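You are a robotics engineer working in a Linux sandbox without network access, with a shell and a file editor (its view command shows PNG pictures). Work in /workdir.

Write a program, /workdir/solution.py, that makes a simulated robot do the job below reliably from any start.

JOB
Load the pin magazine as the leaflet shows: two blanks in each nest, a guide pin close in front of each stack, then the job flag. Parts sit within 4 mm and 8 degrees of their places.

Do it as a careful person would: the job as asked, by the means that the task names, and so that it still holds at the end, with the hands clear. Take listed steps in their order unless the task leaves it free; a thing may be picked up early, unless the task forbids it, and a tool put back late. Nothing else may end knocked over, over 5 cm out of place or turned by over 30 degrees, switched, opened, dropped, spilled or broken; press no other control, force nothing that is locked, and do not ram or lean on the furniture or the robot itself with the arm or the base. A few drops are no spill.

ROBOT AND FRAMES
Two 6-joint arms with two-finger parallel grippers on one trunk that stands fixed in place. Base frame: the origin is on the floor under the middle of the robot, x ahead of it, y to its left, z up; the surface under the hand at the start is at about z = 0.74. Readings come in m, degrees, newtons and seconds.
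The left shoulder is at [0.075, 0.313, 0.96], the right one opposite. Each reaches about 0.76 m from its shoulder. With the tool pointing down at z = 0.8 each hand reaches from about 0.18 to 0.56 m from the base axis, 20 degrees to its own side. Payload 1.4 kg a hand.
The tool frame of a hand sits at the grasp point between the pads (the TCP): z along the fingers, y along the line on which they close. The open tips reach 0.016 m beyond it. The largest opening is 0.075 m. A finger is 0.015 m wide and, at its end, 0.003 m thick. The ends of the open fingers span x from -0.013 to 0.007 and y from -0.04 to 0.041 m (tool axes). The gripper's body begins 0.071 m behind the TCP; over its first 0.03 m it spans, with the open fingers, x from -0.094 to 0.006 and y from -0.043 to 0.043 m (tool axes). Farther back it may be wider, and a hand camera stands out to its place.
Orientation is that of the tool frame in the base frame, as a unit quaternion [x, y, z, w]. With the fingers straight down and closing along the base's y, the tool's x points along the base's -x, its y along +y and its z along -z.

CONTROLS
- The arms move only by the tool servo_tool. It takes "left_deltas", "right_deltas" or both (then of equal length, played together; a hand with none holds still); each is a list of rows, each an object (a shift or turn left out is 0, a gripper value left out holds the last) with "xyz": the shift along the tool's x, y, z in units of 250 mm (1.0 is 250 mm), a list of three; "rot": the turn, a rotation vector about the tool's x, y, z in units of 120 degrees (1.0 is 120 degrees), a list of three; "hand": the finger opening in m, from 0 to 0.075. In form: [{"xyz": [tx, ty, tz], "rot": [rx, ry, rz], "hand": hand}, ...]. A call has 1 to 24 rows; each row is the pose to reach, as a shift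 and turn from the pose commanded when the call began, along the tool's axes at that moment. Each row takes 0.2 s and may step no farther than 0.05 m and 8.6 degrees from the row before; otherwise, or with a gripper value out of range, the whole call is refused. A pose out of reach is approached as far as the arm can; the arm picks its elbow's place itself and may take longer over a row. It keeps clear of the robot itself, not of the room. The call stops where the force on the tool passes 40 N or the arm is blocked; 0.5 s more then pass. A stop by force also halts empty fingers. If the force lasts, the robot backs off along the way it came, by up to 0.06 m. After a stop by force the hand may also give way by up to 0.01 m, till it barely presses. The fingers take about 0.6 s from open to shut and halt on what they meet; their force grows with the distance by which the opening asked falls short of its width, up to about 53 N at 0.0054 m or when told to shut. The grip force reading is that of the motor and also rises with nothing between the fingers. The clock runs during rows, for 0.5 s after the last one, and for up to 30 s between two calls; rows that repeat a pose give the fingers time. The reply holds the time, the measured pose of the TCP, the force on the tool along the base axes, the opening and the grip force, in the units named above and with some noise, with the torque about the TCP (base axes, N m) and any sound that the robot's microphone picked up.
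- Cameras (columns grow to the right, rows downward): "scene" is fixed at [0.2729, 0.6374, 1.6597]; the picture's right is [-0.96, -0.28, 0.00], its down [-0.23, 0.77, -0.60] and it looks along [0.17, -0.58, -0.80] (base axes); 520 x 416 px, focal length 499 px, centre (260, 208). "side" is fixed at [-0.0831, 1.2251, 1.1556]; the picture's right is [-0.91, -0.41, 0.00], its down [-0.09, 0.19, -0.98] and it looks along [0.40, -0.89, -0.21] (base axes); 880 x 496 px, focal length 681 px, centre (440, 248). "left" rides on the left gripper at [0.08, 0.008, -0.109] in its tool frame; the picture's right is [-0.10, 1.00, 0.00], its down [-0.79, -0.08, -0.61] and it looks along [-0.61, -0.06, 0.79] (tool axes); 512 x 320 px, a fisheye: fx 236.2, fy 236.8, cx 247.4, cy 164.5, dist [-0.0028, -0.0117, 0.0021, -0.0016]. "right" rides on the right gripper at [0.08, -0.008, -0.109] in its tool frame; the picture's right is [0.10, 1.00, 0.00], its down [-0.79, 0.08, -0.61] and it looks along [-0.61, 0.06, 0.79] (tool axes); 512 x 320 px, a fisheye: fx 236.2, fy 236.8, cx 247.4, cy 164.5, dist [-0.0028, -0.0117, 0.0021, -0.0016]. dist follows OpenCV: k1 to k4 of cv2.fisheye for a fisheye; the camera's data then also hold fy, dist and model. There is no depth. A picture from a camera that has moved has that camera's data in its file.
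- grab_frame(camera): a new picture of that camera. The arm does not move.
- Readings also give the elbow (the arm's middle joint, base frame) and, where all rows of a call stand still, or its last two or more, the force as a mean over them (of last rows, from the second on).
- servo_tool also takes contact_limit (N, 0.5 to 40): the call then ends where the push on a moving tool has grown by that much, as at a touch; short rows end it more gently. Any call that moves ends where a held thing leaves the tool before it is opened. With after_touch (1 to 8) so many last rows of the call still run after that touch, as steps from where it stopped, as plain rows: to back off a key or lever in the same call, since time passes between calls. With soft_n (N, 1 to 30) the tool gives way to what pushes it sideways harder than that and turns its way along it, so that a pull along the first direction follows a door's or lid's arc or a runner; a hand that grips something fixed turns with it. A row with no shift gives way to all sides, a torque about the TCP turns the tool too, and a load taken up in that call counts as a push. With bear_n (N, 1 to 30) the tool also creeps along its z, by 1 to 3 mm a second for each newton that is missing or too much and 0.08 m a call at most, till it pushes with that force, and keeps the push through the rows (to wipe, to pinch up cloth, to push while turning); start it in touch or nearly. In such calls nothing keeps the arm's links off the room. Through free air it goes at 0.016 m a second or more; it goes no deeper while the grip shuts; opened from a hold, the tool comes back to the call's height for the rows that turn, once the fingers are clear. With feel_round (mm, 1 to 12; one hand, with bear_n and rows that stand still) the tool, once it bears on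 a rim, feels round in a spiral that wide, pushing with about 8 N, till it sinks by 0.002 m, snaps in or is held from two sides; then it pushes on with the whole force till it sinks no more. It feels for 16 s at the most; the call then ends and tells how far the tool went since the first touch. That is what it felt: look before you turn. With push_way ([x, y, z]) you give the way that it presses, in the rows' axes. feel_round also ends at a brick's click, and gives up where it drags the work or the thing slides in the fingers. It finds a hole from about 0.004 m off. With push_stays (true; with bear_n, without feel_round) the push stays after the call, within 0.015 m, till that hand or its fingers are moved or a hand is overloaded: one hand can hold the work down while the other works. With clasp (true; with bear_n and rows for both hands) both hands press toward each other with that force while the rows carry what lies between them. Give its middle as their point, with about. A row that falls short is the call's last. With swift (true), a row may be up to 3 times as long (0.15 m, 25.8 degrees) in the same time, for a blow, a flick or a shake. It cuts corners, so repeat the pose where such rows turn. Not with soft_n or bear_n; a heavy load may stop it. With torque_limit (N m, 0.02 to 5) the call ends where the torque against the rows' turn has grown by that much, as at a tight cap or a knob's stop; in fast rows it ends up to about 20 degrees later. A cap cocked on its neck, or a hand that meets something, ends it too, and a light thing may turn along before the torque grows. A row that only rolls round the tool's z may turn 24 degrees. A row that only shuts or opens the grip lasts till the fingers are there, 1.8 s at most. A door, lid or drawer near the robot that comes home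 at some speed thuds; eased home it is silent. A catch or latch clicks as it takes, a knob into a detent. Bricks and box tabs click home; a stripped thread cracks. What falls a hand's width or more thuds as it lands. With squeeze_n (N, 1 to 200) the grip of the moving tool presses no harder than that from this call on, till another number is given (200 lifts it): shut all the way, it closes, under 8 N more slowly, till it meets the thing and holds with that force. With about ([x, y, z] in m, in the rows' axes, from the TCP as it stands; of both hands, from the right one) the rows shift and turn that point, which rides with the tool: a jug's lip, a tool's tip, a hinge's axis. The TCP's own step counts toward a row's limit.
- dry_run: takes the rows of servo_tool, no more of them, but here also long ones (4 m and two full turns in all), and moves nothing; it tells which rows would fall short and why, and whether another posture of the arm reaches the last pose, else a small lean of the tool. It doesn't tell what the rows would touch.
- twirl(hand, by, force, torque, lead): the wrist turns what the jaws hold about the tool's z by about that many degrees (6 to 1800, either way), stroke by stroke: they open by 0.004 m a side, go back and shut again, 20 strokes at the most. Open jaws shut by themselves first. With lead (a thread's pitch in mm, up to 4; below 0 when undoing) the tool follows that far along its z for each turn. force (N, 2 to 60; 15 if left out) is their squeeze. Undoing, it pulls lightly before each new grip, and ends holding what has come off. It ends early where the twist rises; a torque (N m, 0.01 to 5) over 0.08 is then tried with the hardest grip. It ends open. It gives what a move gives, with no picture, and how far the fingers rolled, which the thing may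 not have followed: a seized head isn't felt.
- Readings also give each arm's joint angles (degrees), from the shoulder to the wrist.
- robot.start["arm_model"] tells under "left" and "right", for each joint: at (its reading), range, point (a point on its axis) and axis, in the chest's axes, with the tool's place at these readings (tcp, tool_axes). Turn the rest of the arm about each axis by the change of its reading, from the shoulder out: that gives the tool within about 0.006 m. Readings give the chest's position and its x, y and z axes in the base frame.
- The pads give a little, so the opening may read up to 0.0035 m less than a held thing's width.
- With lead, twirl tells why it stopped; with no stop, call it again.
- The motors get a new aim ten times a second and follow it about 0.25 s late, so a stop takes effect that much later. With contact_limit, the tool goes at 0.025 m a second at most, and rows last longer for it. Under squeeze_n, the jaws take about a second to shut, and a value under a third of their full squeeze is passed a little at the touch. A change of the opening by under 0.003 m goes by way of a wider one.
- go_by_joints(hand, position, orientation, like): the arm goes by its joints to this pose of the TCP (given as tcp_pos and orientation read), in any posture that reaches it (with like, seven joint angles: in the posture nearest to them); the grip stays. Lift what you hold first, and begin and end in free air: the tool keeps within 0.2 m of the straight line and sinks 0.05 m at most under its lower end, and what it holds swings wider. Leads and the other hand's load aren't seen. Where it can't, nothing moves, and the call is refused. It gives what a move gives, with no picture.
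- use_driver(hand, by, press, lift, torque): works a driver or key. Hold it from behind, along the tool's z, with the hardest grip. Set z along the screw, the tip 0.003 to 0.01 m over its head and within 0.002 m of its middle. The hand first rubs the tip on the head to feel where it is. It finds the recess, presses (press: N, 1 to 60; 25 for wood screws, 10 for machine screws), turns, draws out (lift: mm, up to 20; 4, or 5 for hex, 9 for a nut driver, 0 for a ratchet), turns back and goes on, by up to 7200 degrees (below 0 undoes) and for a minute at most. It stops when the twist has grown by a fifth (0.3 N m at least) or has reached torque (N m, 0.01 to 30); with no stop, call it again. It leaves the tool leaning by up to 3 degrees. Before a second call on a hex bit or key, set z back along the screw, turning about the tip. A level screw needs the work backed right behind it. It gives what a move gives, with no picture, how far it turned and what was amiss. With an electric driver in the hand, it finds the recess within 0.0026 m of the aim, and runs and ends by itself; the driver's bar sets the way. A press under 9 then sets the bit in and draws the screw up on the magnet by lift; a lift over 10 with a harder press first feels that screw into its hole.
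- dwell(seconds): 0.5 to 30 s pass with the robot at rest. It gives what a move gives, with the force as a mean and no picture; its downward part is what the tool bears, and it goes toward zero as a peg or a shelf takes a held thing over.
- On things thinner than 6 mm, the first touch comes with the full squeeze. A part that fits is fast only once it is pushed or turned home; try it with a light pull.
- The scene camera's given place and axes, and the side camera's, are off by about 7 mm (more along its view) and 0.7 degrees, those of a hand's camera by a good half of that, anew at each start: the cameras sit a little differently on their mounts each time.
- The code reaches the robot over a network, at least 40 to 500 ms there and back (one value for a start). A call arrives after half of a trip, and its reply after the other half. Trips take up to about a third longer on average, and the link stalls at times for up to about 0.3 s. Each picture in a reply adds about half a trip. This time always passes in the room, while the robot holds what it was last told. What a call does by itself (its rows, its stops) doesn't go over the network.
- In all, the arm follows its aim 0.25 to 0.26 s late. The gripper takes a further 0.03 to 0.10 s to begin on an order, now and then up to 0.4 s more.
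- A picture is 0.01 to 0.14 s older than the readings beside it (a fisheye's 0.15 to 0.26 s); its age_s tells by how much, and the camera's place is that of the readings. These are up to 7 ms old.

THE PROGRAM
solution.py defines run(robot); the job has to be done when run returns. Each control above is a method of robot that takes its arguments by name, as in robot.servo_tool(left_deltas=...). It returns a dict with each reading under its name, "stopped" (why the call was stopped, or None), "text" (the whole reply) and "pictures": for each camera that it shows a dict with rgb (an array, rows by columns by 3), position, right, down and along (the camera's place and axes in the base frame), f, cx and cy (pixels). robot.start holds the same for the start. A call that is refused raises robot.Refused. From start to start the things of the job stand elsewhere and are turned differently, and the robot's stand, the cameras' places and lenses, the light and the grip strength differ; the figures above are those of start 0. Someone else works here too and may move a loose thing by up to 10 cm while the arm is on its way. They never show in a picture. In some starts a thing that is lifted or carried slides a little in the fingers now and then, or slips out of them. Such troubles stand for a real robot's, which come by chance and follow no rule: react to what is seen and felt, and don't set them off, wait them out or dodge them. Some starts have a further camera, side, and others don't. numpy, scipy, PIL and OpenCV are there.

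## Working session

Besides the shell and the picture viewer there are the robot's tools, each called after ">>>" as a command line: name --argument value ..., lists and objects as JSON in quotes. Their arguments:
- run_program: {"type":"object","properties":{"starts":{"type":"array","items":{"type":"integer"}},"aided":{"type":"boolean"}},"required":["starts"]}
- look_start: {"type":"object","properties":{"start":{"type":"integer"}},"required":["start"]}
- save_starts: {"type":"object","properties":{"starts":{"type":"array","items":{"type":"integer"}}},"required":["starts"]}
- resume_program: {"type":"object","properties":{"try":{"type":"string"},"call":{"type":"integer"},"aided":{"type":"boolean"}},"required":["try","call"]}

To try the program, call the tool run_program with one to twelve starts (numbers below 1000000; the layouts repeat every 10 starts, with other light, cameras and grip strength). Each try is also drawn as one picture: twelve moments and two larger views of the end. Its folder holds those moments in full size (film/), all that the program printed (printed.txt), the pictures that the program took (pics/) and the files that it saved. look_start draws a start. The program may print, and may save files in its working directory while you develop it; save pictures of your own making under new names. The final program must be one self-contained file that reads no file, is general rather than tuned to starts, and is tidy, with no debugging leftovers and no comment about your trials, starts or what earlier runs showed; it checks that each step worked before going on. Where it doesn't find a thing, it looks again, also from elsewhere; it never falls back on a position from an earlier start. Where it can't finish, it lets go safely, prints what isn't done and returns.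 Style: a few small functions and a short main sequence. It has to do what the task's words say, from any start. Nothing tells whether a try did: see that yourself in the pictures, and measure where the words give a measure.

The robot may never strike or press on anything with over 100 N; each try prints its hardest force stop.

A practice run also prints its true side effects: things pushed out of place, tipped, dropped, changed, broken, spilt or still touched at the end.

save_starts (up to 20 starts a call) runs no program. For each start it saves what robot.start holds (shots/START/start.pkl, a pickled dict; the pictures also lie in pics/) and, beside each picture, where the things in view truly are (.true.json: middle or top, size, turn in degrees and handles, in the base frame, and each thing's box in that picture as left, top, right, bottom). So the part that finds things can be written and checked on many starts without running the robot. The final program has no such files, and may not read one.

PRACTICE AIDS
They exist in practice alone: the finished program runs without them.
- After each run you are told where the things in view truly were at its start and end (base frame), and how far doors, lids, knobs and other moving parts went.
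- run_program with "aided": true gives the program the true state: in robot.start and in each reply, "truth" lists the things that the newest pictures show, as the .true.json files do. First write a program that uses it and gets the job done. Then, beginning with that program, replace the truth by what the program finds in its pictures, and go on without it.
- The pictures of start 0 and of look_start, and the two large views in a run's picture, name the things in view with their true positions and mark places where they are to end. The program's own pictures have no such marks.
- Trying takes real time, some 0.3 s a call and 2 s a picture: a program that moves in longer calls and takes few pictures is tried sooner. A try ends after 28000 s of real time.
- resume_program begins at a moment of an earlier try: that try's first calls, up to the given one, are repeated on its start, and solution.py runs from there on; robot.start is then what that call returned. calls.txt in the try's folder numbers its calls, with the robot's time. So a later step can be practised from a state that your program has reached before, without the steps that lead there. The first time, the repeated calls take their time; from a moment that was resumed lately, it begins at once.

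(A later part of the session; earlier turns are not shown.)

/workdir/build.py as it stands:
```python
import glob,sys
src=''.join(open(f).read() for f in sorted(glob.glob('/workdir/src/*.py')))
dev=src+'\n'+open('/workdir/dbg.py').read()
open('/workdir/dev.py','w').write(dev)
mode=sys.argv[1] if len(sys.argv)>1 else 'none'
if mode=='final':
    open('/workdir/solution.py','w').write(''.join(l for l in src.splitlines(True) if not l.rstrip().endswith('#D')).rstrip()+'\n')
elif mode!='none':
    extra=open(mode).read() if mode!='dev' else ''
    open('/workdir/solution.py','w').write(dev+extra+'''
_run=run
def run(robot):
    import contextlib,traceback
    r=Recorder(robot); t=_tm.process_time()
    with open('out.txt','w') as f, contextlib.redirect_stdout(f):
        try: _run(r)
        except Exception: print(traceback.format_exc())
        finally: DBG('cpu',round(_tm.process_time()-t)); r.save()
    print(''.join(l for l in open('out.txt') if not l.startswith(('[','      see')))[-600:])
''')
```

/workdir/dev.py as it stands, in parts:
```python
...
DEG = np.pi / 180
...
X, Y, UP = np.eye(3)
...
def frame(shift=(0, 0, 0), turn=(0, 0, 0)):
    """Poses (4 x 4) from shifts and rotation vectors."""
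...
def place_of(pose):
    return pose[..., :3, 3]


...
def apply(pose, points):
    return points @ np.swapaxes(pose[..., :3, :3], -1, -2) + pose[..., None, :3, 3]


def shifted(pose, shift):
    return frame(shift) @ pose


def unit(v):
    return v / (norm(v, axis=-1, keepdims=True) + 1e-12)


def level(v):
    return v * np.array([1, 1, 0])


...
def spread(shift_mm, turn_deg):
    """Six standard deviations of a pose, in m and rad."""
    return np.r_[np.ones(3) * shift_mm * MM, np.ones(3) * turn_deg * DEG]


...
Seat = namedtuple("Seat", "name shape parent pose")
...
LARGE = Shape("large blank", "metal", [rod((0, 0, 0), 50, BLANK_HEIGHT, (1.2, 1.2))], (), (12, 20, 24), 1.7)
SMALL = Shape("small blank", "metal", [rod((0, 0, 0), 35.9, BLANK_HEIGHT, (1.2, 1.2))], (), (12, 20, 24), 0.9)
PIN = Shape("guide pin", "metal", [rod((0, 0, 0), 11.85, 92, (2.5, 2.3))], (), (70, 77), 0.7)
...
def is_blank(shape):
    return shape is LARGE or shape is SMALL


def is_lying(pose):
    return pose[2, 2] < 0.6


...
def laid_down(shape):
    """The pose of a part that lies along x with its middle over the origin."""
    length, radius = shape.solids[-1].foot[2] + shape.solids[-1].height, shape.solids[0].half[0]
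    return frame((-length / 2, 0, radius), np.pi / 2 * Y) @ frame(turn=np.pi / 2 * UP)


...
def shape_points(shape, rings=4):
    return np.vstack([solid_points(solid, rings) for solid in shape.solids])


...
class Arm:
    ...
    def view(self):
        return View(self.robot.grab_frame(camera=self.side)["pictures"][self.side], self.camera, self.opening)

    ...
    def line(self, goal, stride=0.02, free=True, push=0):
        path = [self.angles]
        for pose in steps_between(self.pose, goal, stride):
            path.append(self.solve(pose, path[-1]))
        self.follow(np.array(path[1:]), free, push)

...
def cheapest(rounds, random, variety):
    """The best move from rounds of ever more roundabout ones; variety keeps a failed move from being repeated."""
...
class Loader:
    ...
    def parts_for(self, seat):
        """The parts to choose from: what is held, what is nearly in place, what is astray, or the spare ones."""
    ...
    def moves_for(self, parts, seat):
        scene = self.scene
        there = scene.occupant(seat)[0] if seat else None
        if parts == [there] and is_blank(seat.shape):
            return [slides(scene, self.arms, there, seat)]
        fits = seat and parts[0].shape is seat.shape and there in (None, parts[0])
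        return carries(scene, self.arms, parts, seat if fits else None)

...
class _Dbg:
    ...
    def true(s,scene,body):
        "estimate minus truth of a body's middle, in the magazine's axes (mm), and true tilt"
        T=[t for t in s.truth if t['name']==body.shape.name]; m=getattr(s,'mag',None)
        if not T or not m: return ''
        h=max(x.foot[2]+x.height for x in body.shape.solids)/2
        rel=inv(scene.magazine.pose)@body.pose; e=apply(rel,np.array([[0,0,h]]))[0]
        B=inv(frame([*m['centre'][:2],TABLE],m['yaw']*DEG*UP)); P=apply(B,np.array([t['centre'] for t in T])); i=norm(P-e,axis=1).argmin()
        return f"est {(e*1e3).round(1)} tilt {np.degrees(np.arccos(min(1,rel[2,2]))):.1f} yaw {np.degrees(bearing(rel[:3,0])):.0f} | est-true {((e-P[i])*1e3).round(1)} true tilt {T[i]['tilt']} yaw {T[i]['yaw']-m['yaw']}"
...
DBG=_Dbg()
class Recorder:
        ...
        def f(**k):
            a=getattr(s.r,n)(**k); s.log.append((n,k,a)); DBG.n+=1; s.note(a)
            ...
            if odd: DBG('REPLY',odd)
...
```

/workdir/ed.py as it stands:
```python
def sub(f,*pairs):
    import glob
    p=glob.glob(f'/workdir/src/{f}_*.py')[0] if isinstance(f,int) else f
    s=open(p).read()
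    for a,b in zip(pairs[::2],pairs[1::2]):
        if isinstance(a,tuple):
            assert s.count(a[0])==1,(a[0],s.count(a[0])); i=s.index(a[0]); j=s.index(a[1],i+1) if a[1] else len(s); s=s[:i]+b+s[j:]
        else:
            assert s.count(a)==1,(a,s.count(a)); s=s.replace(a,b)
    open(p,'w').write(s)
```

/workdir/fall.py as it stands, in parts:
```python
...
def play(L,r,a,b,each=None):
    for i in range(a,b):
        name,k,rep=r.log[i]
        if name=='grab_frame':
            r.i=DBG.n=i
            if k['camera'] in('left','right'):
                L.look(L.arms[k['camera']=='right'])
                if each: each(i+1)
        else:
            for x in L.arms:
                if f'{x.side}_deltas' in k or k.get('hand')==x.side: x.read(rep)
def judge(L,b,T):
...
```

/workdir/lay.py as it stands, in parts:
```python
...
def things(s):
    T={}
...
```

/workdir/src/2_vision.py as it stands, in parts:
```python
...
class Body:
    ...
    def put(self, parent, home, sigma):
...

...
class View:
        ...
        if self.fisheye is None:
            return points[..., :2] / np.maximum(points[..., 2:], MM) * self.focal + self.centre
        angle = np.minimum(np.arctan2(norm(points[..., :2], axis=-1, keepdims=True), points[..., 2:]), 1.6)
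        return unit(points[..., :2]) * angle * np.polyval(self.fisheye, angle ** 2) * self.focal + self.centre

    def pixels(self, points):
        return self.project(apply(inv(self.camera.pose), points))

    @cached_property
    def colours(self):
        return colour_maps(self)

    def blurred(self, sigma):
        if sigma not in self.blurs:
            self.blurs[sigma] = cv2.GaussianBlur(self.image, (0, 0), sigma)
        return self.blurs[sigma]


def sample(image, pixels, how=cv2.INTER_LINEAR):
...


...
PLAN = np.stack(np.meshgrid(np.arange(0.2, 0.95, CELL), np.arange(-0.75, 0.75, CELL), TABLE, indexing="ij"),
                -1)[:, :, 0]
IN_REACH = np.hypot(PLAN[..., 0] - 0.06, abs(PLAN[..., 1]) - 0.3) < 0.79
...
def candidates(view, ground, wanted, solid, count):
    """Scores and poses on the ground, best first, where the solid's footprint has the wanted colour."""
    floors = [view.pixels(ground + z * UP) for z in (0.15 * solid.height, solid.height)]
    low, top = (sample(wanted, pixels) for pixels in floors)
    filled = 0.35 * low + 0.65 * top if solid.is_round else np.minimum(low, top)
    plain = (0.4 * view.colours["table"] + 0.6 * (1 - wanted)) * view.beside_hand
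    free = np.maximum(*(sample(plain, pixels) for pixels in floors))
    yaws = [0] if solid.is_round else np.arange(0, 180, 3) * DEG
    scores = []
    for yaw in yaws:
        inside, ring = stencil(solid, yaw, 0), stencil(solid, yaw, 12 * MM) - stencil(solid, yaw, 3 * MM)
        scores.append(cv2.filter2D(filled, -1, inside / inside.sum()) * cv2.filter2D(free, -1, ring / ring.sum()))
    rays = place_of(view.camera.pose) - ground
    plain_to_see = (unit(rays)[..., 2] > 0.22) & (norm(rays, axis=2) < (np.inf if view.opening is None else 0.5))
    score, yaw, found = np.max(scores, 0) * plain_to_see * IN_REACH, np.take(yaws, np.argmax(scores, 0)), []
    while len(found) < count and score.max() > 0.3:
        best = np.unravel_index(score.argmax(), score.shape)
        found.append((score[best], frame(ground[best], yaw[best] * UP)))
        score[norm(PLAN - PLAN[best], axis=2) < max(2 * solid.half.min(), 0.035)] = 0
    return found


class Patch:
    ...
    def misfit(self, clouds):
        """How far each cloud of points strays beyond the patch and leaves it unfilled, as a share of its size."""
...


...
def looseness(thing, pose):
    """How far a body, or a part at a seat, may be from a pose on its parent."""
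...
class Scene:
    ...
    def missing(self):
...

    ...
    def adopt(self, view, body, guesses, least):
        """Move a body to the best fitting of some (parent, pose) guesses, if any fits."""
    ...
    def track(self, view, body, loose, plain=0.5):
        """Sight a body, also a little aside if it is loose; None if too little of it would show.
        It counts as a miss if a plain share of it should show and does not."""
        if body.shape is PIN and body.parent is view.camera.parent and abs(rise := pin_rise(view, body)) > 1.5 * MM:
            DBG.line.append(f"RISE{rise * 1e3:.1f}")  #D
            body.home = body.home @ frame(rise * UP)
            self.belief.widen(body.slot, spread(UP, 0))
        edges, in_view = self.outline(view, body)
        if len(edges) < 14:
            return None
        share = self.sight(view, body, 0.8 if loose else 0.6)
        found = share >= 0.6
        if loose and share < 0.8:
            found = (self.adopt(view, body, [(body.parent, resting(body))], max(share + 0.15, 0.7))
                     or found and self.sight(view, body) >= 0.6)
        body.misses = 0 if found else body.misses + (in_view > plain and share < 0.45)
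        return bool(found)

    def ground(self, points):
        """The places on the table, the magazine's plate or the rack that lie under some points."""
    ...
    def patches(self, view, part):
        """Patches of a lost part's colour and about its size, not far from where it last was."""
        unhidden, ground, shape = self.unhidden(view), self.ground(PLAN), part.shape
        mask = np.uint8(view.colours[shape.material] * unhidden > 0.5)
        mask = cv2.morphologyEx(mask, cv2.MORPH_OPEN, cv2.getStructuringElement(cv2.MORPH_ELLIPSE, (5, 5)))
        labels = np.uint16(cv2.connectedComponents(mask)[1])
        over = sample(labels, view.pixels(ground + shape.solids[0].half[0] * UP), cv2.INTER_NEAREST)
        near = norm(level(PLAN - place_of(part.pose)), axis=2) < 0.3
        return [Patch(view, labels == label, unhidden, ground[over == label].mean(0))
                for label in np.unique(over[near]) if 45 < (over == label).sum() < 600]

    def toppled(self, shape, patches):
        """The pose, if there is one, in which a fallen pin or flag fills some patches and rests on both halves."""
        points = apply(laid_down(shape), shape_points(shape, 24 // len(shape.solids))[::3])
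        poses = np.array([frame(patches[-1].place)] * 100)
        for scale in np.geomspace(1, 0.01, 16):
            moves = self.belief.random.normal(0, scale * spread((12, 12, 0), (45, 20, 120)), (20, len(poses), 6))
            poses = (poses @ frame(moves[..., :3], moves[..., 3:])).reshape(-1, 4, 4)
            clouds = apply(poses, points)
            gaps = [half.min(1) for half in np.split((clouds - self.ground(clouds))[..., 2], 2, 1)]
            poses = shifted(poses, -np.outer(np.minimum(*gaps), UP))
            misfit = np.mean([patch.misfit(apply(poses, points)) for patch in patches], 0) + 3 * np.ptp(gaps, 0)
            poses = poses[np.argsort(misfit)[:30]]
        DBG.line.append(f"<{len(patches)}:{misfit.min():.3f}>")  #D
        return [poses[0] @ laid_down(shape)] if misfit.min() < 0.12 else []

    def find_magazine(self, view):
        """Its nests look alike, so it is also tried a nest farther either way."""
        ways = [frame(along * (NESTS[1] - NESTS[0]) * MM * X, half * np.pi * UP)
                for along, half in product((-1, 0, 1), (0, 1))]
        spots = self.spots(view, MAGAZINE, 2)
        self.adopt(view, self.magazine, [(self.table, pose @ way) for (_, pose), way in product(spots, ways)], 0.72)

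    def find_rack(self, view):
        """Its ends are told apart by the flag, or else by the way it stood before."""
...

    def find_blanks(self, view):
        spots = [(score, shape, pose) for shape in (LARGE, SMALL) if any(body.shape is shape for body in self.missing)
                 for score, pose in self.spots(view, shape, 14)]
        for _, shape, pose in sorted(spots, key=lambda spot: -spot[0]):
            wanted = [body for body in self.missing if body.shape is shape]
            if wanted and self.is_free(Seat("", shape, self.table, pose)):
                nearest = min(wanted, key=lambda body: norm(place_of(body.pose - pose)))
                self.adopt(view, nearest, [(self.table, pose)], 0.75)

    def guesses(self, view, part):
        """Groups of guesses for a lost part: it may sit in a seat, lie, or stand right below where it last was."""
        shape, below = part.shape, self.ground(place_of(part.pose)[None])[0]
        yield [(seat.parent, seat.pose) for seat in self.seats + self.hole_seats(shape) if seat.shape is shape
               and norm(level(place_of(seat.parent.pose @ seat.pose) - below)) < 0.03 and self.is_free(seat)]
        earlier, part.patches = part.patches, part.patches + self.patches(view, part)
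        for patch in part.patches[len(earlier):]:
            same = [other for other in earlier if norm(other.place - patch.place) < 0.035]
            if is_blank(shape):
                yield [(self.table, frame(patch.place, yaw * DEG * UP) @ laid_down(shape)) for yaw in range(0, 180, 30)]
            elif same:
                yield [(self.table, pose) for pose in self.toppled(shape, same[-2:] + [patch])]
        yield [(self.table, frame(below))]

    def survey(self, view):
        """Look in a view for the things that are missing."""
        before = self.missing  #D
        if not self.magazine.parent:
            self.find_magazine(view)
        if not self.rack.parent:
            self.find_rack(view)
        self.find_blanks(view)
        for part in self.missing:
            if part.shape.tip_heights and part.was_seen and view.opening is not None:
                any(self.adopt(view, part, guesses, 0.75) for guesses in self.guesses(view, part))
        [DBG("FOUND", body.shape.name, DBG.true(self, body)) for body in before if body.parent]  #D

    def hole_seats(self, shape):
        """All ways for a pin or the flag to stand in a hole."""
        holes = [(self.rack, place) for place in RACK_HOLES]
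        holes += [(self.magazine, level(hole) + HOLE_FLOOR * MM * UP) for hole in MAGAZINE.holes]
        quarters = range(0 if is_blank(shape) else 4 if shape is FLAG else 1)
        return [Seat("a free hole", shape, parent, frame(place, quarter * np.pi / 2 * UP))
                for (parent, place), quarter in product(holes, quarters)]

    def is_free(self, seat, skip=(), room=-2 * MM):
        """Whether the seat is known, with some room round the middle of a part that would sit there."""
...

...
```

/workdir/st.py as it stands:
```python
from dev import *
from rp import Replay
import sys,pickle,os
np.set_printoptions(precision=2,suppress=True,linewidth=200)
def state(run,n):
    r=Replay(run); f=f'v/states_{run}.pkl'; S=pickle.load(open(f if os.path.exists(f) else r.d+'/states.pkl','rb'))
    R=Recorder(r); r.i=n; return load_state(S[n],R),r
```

View /workdir/v/a.png

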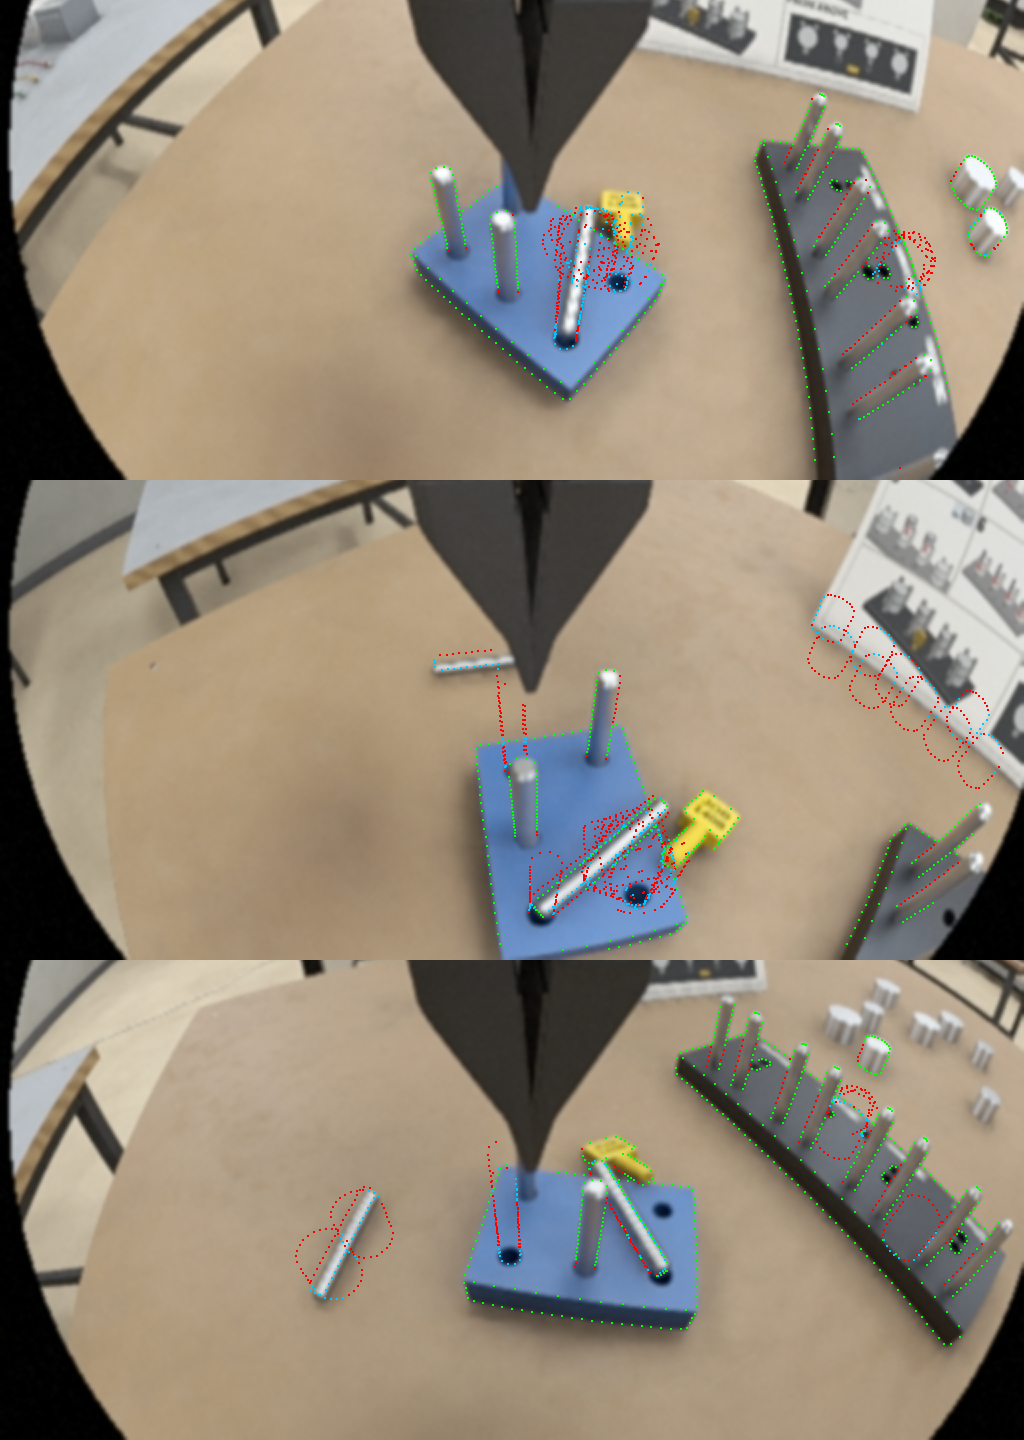

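```bash
cd /workdir && export OMP_NUM_THREADS=1 OPENBLAS_NUM_THREADS=1 && python - <<'E'
from ed import sub
sub(2,('    def find_blanks(','    def hole_seats'),'''    def find_blanks(self, view):
        """A blank stands, unless it was lost nearby."""
        spots = [(score, shape, pose) for shape in (LARGE, SMALL) if any(body.shape is shape for body in self.missing)
                 for score, pose in self.spots(view, shape, 14)]
        for _, shape, pose in sorted(spots, key=lambda spot: -spot[0]):
            wanted = {body: norm(place_of(body.pose - pose)) for body in self.missing if body.shape is shape}
            if wanted and self.is_free(Seat("", shape, self.table, pose)):
                yaws = range(0, 180, 20) if view.opening is not None and min(wanted.values()) < 0.3 else []
                poses = [pose @ frame(turn=yaw * DEG * UP) @ laid_down(shape) for yaw in yaws] + [pose]
                self.adopt(view, min(wanted, key=wanted.get), product([self.table], poses), 0.75)

    def find_lost(self, view, part):
        """A lost part may sit in a seat or stand right below where it last was; a pin or flag may have toppled."""
        below = self.ground(place_of(part.pose)[None])[0]
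        seats = [(seat.parent, seat.pose) for seat in self.seats + self.hole_seats(part.shape)
                 if norm(level(place_of(seat.parent.pose @ seat.pose) - below)) < 0.03
                 and seat.shape is part.shape and self.is_free(seat)]
        if norm(below - place_of(view.camera.pose)) < 0.4 and not self.adopt(view, part, seats, 0.75):
            self.adopt(view, part, [(self.table, frame(below))], 0.8)
        earlier = list(part.patches)
        for patch in [] if part.parent or is_blank(part.shape) else self.patches(view, part):
            part.patches.append(patch)
            same = [other for other in earlier if norm(other.place - patch.place) < 0.035][-2:]
            if same and (pose := self.toppled(part.shape, same + [patch])) is not None:
                part.put(self.table, pose, spread((2, 2, 1), 2))
                return

    def survey(self, view):
        """Look in a view for the things that are missing."""
        before = self.missing  #D
        if not self.magazine.parent:
            self.find_magazine(view)
        if not self.rack.parent:
            self.find_rack(view)
        self.find_blanks(view)
        for part in self.missing:
            if part.shape.tip_heights and part.was_seen:
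                self.find_lost(view, part)
        [DBG("FOUND", body.shape.name, DBG.true(self, body)) for body in before if body.parent]  #D

''','return [poses[0] @ laid_down(shape)] if misfit.min() < 0.12 else []','return poses[0] @ laid_down(shape) if misfit.min() < 0.11 else None',
'''        if len(edges) < 14:
            return None
''','''        if len(edges) < 14:
            return None
        if body.shape is PIN and is_lying(body.pose):  # its flanks then mirror the ground
            return bool(sample(view.colours["metal"], view.pixels(apply(body.pose, shape_points(PIN)))).mean() > 0.15)
''')
E
python build.py; (python fall.py '^3[357]' > v/p1.txt 2>&1 & python fall.py '^(38|4)' > v/p2.txt 2>&1; wait); cat v/p1.txt v/p2.txt | sed 's/  */ /g; s/\[ /[/g; s/v[0-2] ..\[[-0-9 ]*\] [0-2]\/[01]\b/ok/g; / sm /s/| MISS [gj].//g; s/ | / /g; s/  */ /g' | grep -vE 's( ok)* ?$' | cut -c1-190
```

```text
33:83 gu 2s MISS gu ok ok
33:101 gu 3s ok v1 gu[1 -2 0] 90/90 ok ok
33:120 gu 3s ok ok v1 gu[4 -1 0] 90/90 ok ok
35:42 jo 3s v1 jo[3 1 -1] 112/113
35:61 gu 3s ok v1 jo[1 0 0] 111/113
35:86 gu 3s ok ok v1 jo[4 0 -1] 112/113
35:106 gu 3s ok ok ok v2 jo[2 6 4] 59/113
35:125 gu 8s ok MISS gu ok ok MISS jo
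35:146 sm 3s ok v2 FALSE gu[0.76 0.16 0.75] 
35:187 sm 4s ok ok ok v2 FALSE gu[0.76 0.14 0.75] 
37:40 jo 6s MISS sm v1 jo[1 0 -2] 114/114
37:60 gu 8s MISS sm v2 gu[4 0 0] 90/90 v1 jo[1 0 1] 109/114
37:79 gu 6s MISS sm ok v1 gu[3 0 0] 90/90 v1 jo[0 -2 5] 54/114
37:97 gu 6s MISS sm v1 gu[4 -1 0] 90/90 ok v1 gu[3 1 0] 90/90 v1 jo[0 -1 -1] 115/114
37:116 gu 9s MISS sm v1 gu[2 -1 0] 90/90 ok v1 gu[4 1 -1] 113/116 v1 gu[1 1 0] 90/90 v1 jo[0 -1 -1] 115/114
37:135 sm 4s ok MISS sm v1 FALSE jo[0.58 0.38 0.75]
37:155 sm 3s ok v0 sm[4 3 -2] 0/90 ok 
37:180 sm 6s ok ok ok MISS sm v2 jo[7 8 -7] 77/114
38:42 jo 3s v1 jo[0 0 -3] 109/109
38:61 gu 3s ok v1 jo[0 0 -1] 110/109
38:81 gu 3s ok ok v1 jo[0 0 -1] 110/109
38:99 gu 2s ok ok ok v1 jo[0 0 -1] 112/109
38:119 gu 4s ok v1 gu[3 0 0] 90/90 ok ok v1 jo[1 -1 -3] 109/109
38:182 sm 7s ok MISS sm MISS sm v1 FALSE jo[0.65 0.32 0.75]
40:42 jo 3s v1 jo[3 -3 -3] 124/124
40:61 gu 3s MISS gu v1 jo[2 -3 -1] 125/124
40:80 gu 3s ok MISS gu v1 jo[1 -1 -1] 125/124
40:99 gu 3s ok ok MISS gu v1 jo[1 -2 -1] 124/124
40:118 gu 4s v1 gu[8 1 0] 90/90 ok ok MISS gu v1 jo[2 -2 -1] 125/124
40:139 sm 4s ok v2 FALSE jo[0.61 0.3 0.75]
40:159 sm 18s ok ok v1 FALSE jo[0.61 0.29 0.75]
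42:45 jo 3s v1 jo[2 3 -1] 64/118
42:64 gu 3s ok v1 jo[3 -4 -1] 114/118
42:83 gu 6s v2 gu[1 -3 0] 90/90 ok v1 jo[-3 1 6] 48/118
42:102 gu 6s v2 gu[1 -1 0] 90/90 ok ok v1 jo[3 -2 0] 115/118
42:122 gu 8s MISS gu ok ok ok v1 jo[-2 -13 1] 59/118
42:143 sm 4s ok v1 FALSE jo[0.53 0.18 0.76]
42:190 sm 5s ok ok ok v1 jo[2 -12 -1] 108/118
```

```bash
cd /workdir && export OMP_NUM_THREADS=1 OPENBLAS_NUM_THREADS=1 && python - <<'E'
from ed import sub
sub(2,('    def toppled(','    def find_magazine'),'''    def toppled(self, shape, patches, yaw):
        """Evolve from a yaw the pose in which a fallen part best fills some patches and rests on both halves."""
        points = apply(laid_down(shape), shape_points(shape, 24 // len(shape.solids))[::3])
        poses = np.array([frame(patches[-1].place, yaw * UP)] * 30)
        for scale in np.geomspace(1, 0.02, 16):
            moves = self.belief.random.normal(0, scale * spread((10, 10, 0), (45, 15, 25)), (15, len(poses), 6))
            poses = (poses @ frame(moves[..., :3], moves[..., 3:])).reshape(-1, 4, 4)
            clouds = apply(poses, points)
            gaps = [half.min(1) for half in np.split((clouds - self.ground(clouds))[..., 2], 2, 1)]
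            poses = shifted(poses, -np.outer(np.minimum(*gaps), UP))
            misfit = np.mean([patch.misfit(apply(poses, points)) for patch in patches], 0) + 3 * np.ptp(gaps, 0)
            poses = poses[np.argsort(misfit)[:12]]
        DBG.line.append(f"<{len(patches)}:{misfit.min():.3f}>")  #D
        return misfit.min(), poses[0] @ laid_down(shape)

''',
('            if same and (pose :=','    def survey'),'''            fits = [self.toppled(part.shape, same + [patch], yaw * DEG) for yaw in range(0, 360, 60) if same]
            misfit, pose = min(fits, key=lambda fit: fit[0], default=(1, None))
            if misfit < 0.11:
                part.put(self.table, pose, looseness(part, pose))
                return

''',
'''        near = norm(level(PLAN - place_of(part.pose)), axis=2) < 0.3
''','''        near = (norm(PLAN - place_of(part.pose), axis=2) < 0.35) & view.shows_plainly(ground)
''',
'''    rays = place_of(view.camera.pose) - ground
    plain_to_see = (unit(rays)[..., 2] > 0.22) & (norm(rays, axis=2) < (np.inf if view.opening is None else 0.5))
    score, yaw, found = np.max(scores, 0) * plain_to_see * IN_REACH, np.take(yaws, np.argmax(scores, 0)), []
''','''    score = np.max(scores, 0) * view.shows_plainly(ground) * IN_REACH
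    yaw, found = np.take(yaws, np.argmax(scores, 0)), []
''',
'''    @cached_property
''','''    def shows_plainly(self, places):
        """Whether places on the ground are seen steeply enough, and by a hand from near enough."""
        rays = place_of(self.camera.pose) - places
        return (unit(rays)[..., 2] > 0.22) & (norm(rays, axis=-1) < (np.inf if self.opening is None else 0.45))

    @cached_property
''')
E
python build.py; (python fall.py '^3[357]:(..|1[012].)$' > v/p1.txt 2>&1 & python fall.py '^(38|4.):(..|1[012].)$' > v/p2.txt 2>&1; wait); cat v/p1.txt v/p2.txt | sed 's/  */ /g; s/\[ /[/g; s/v[0-2] ..\[[-0-9 ]*\] [0-2]\/[01]\b//g; / sm /s/| MISS [gj].//g; s/|//g; s/  */ /g' | grep -vE 's( ok)* ?$' | cut -c1-190
cat > t31.py <<'E'
"lying blanks"
from fall import *
DBG.keep=True; ims=[]
for run,n,lose,a,b in (('027_start37',135,0,135,142),('026_start31',73,1,89,96),('026_start36',76,1,93,107),('026_start39',78,1,95,113),('026_start39',128,0,128,150)):
    L,r=state(run,n); sc=L.scene; [setattr(x,"patches",[]) for x in sc.things]
    for x in sc.missing:
        if x.shape is not SMALL or run=='027_start37' and x.pose[1,3]>-.2: sc.things.remove(x)
    if lose:
        m=cheapest(L.moves_for(L.parts_for(sc.seats[1]),sc.seats[1]),sc.belief.random,0); DBG.quiet=True
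        for i in range(n,a):
            if r.log[i][0]!='grab_frame': play(L,r,i,i+1)
        m.part.put(None,m.arm.pose,0)
    DBG.quiet=False; f=io.StringIO(); DBG.views=[]
    with contextlib.redirect_stdout(f):
        play(L,r,a,b,lambda n:print('J',[judge(L,x,DBG.truth) for x in sc.bodies if x.shape is SMALL and (is_lying(x.pose) or '/90' in judge(L,x,DBG.truth))]))
    print(run,' '.join(re.findall(r'sm!?(?:0\.[5-9]|1\.0)\d/[\d./]*|J .*\n',f.getvalue()))[:900])
E
python t31.py
```

```text
33:83 gu 2s MISS gu 
Traceback (most recent call last):
 File "/workdir/fall.py", line 32, in <module>
 seen=[]; play(L,r,x['n'],x['end'],each)
 ~~~~^^^^^^^^^^^^^^^^^^^^^^^^^^
 File "/workdir/fall.py", line 11, in play
 L.look(L.arms[k['camera']=='right'])
 ~~~~~~^^^^^^^^^^^^^^^^^^^^^^^^^^^^^^
 File "/workdir/dev.py", line 1400, in look
 scene.survey(view)
 ~~~~~~~~~~~~^^^^^^
 File "/workdir/dev.py", line 848, in survey
 self.find_lost(view, part)
 ~~~~~~~~~~~~~~^^^^^^^^^^^^
 File "/workdir/dev.py", line 835, in find_lost
 part.put(self.table, pose, looseness(part, pose))
 ~~~~~~~~~^^^^^^^^^^^^
 File "/workdir/dev.py", line 149, in in_hole
 return not is_blank(thing.shape) and thing.parent.shape is not None
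 ^^^^^^^^^^^^^^^^^^
AttributeError: 'NoneType' object has no attribute 'shape'
Traceback (most recent call last):
 File "/workdir/fall.py", line 32, in <module>
 seen=[]; play(L,r,x['n'],x['end'],each)
 ~~~~^^^^^^^^^^^^^^^^^^^^^^^^^^
 File "/workdir/fall.py", line 11, in play
 L.look(L.arms[k['camera']=='right'])
 ~~~~~~^^^^^^^^^^^^^^^^^^^^^^^^^^^^^^
 File "/workdir/dev.py", line 1400, in look
 scene.survey(view)
 ~~~~~~~~~~~~^^^^^^
 File "/workdir/dev.py", line 848, in survey
 self.find_lost(view, part)
 ~~~~~~~~~~~~~~^^^^^^^^^^^^
 File "/workdir/dev.py", line 835, in find_lost
 part.put(self.table, pose, looseness(part, pose))
 ~~~~~~~~~^^^^^^^^^^^^
 File "/workdir/dev.py", line 149, in in_hole
 return not is_blank(thing.shape) and thing.parent.shape is not None
 ^^^^^^^^^^^^^^^^^^
AttributeError: 'NoneType' object has no attribute 'shape'
027_start37 sm0.81/1.3/37 sm0.93/0.4/29 sm!0.69/0.8/29 sm0.76/0.7/29 sm!0.59/1.4/29 sm!0.64/0.8/28 sm!0.62/1.1/29 sm0.97/0.3/29 J []
 sm0.88/1.0/33 sm0.97/0.7/29 J []
 sm1.00/0.6/15 sm0.86/0.4/29 sm0.90/0.5/31 J []

026_start31 sm!0.75/0.7/40 sm!0.75/0.2/40 sm0.78/0.7/40 sm0.89/0.4/28 sm0.92/2.2/38 sm!0.68/2.3/38 sm0.91/1.7/35 sm0.94/0.7/35 sm!0.71/0.3/34 J ['sm[-1 -1  0] 90/90']
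 sm0.80/1.0/40 sm0.82/0.4/39 sm!0.70/0.2/27 sm!0.69/0.1/26 sm0.70/0.2/27 J ['sm[-1 -1  0] 90/90']
 sm0.90/0.8/39 sm0.94/0.9/35 sm0.91/0.2/23 sm0.90/0.7/29 J ['sm[-1 -1  0] 90/90']

026_start36 sm0.97/0.6/40 sm0.89/0.7/28 sm!0.50/1.9/46 sm!0.50/0.9/44 sm!0.50/1.3/32 J []
 sm!0.50/0.7/34 sm!0.67/1.1/30 sm!0.69/0.2/32 J []
 J []
 J []
 sm1.00/0.3/33 sm1.00/0.5/29 sm0.92/0.5/26 J []

026_start39 sm0.88/0.5/33 sm!0.56/0.9/39 sm!0.54/1.5/39 sm!0.64/1.5/39 sm0.79/1.5/39 sm!0.63/1.6/38 sm0.76/1.9/38 sm!0.57/1.4/37 sm!0.60/1.0/35 sm!0.74/0.7/35 J ['sm[-11   1   0] 90/90']
 J ['sm[-11   1   0] 90/90']
 sm!0.56/1.4/50 sm0.80/2.0/35 sm!0.64/0.9/50 sm!0.60/1.3/50 sm!0.62/1.4/50 sm!0.64/0.4/50 sm!0.52/2.4/50 sm!0.70/0.4/46 sm!0.56/2.1/34 sm!0.57/1.8/35 sm!0.57/1.5/35 sm!0.65/2.0/46 J []
 sm!0.52/0.9/65 sm!0.52/0.7/61 J []
 sm!0.54/1.6/87 sm!0.56/3.1/87 sm!0.56/1.1/43 sm!0.51/0.7/39 J []

026_start39 sm0.83/0.9/48 J ['sm[-1 -2  0] 90/90']
 sm!0.78/1.0/68 sm!0.76/0.9/68 sm0.75/1.0/68 J ['sm[-1 -2  0] 90/90']
 sm!0.76/0.6/68 sm!0.79/0.8/68 sm0.79/0.7/68 J ['sm[-1 -2  0] 90/90']
 sm!0.69/0.2/39 sm!0.72/0.1/39 sm0.69/0.2/39 J ['sm[-1 -2  0] 90/90']
 sm!0.77/0.7/39 sm!0.77/0.4/39 sm0.79/0.7/39 J ['sm[-1 -2  0] 90/90']
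 sm0.81/0.6/48 J ['sm[-1 -2  0] 90/90']
 sm!0.79/0.5/48 sm!0.81/0.5/48 sm0.81/0.6/48 J ['sm[-1 -2  0] 90/90']
 sm!0.77/0.8/66 sm!0.76/0.5/66 sm0.76/0.9/66 J ['sm[-1 -2  0] 90/90']
 sm!0.74/0.6/66 sm!0.73/0.5/66 sm0.74/0.6/66 J ['sm[-1 -2  0] 90/90']
```

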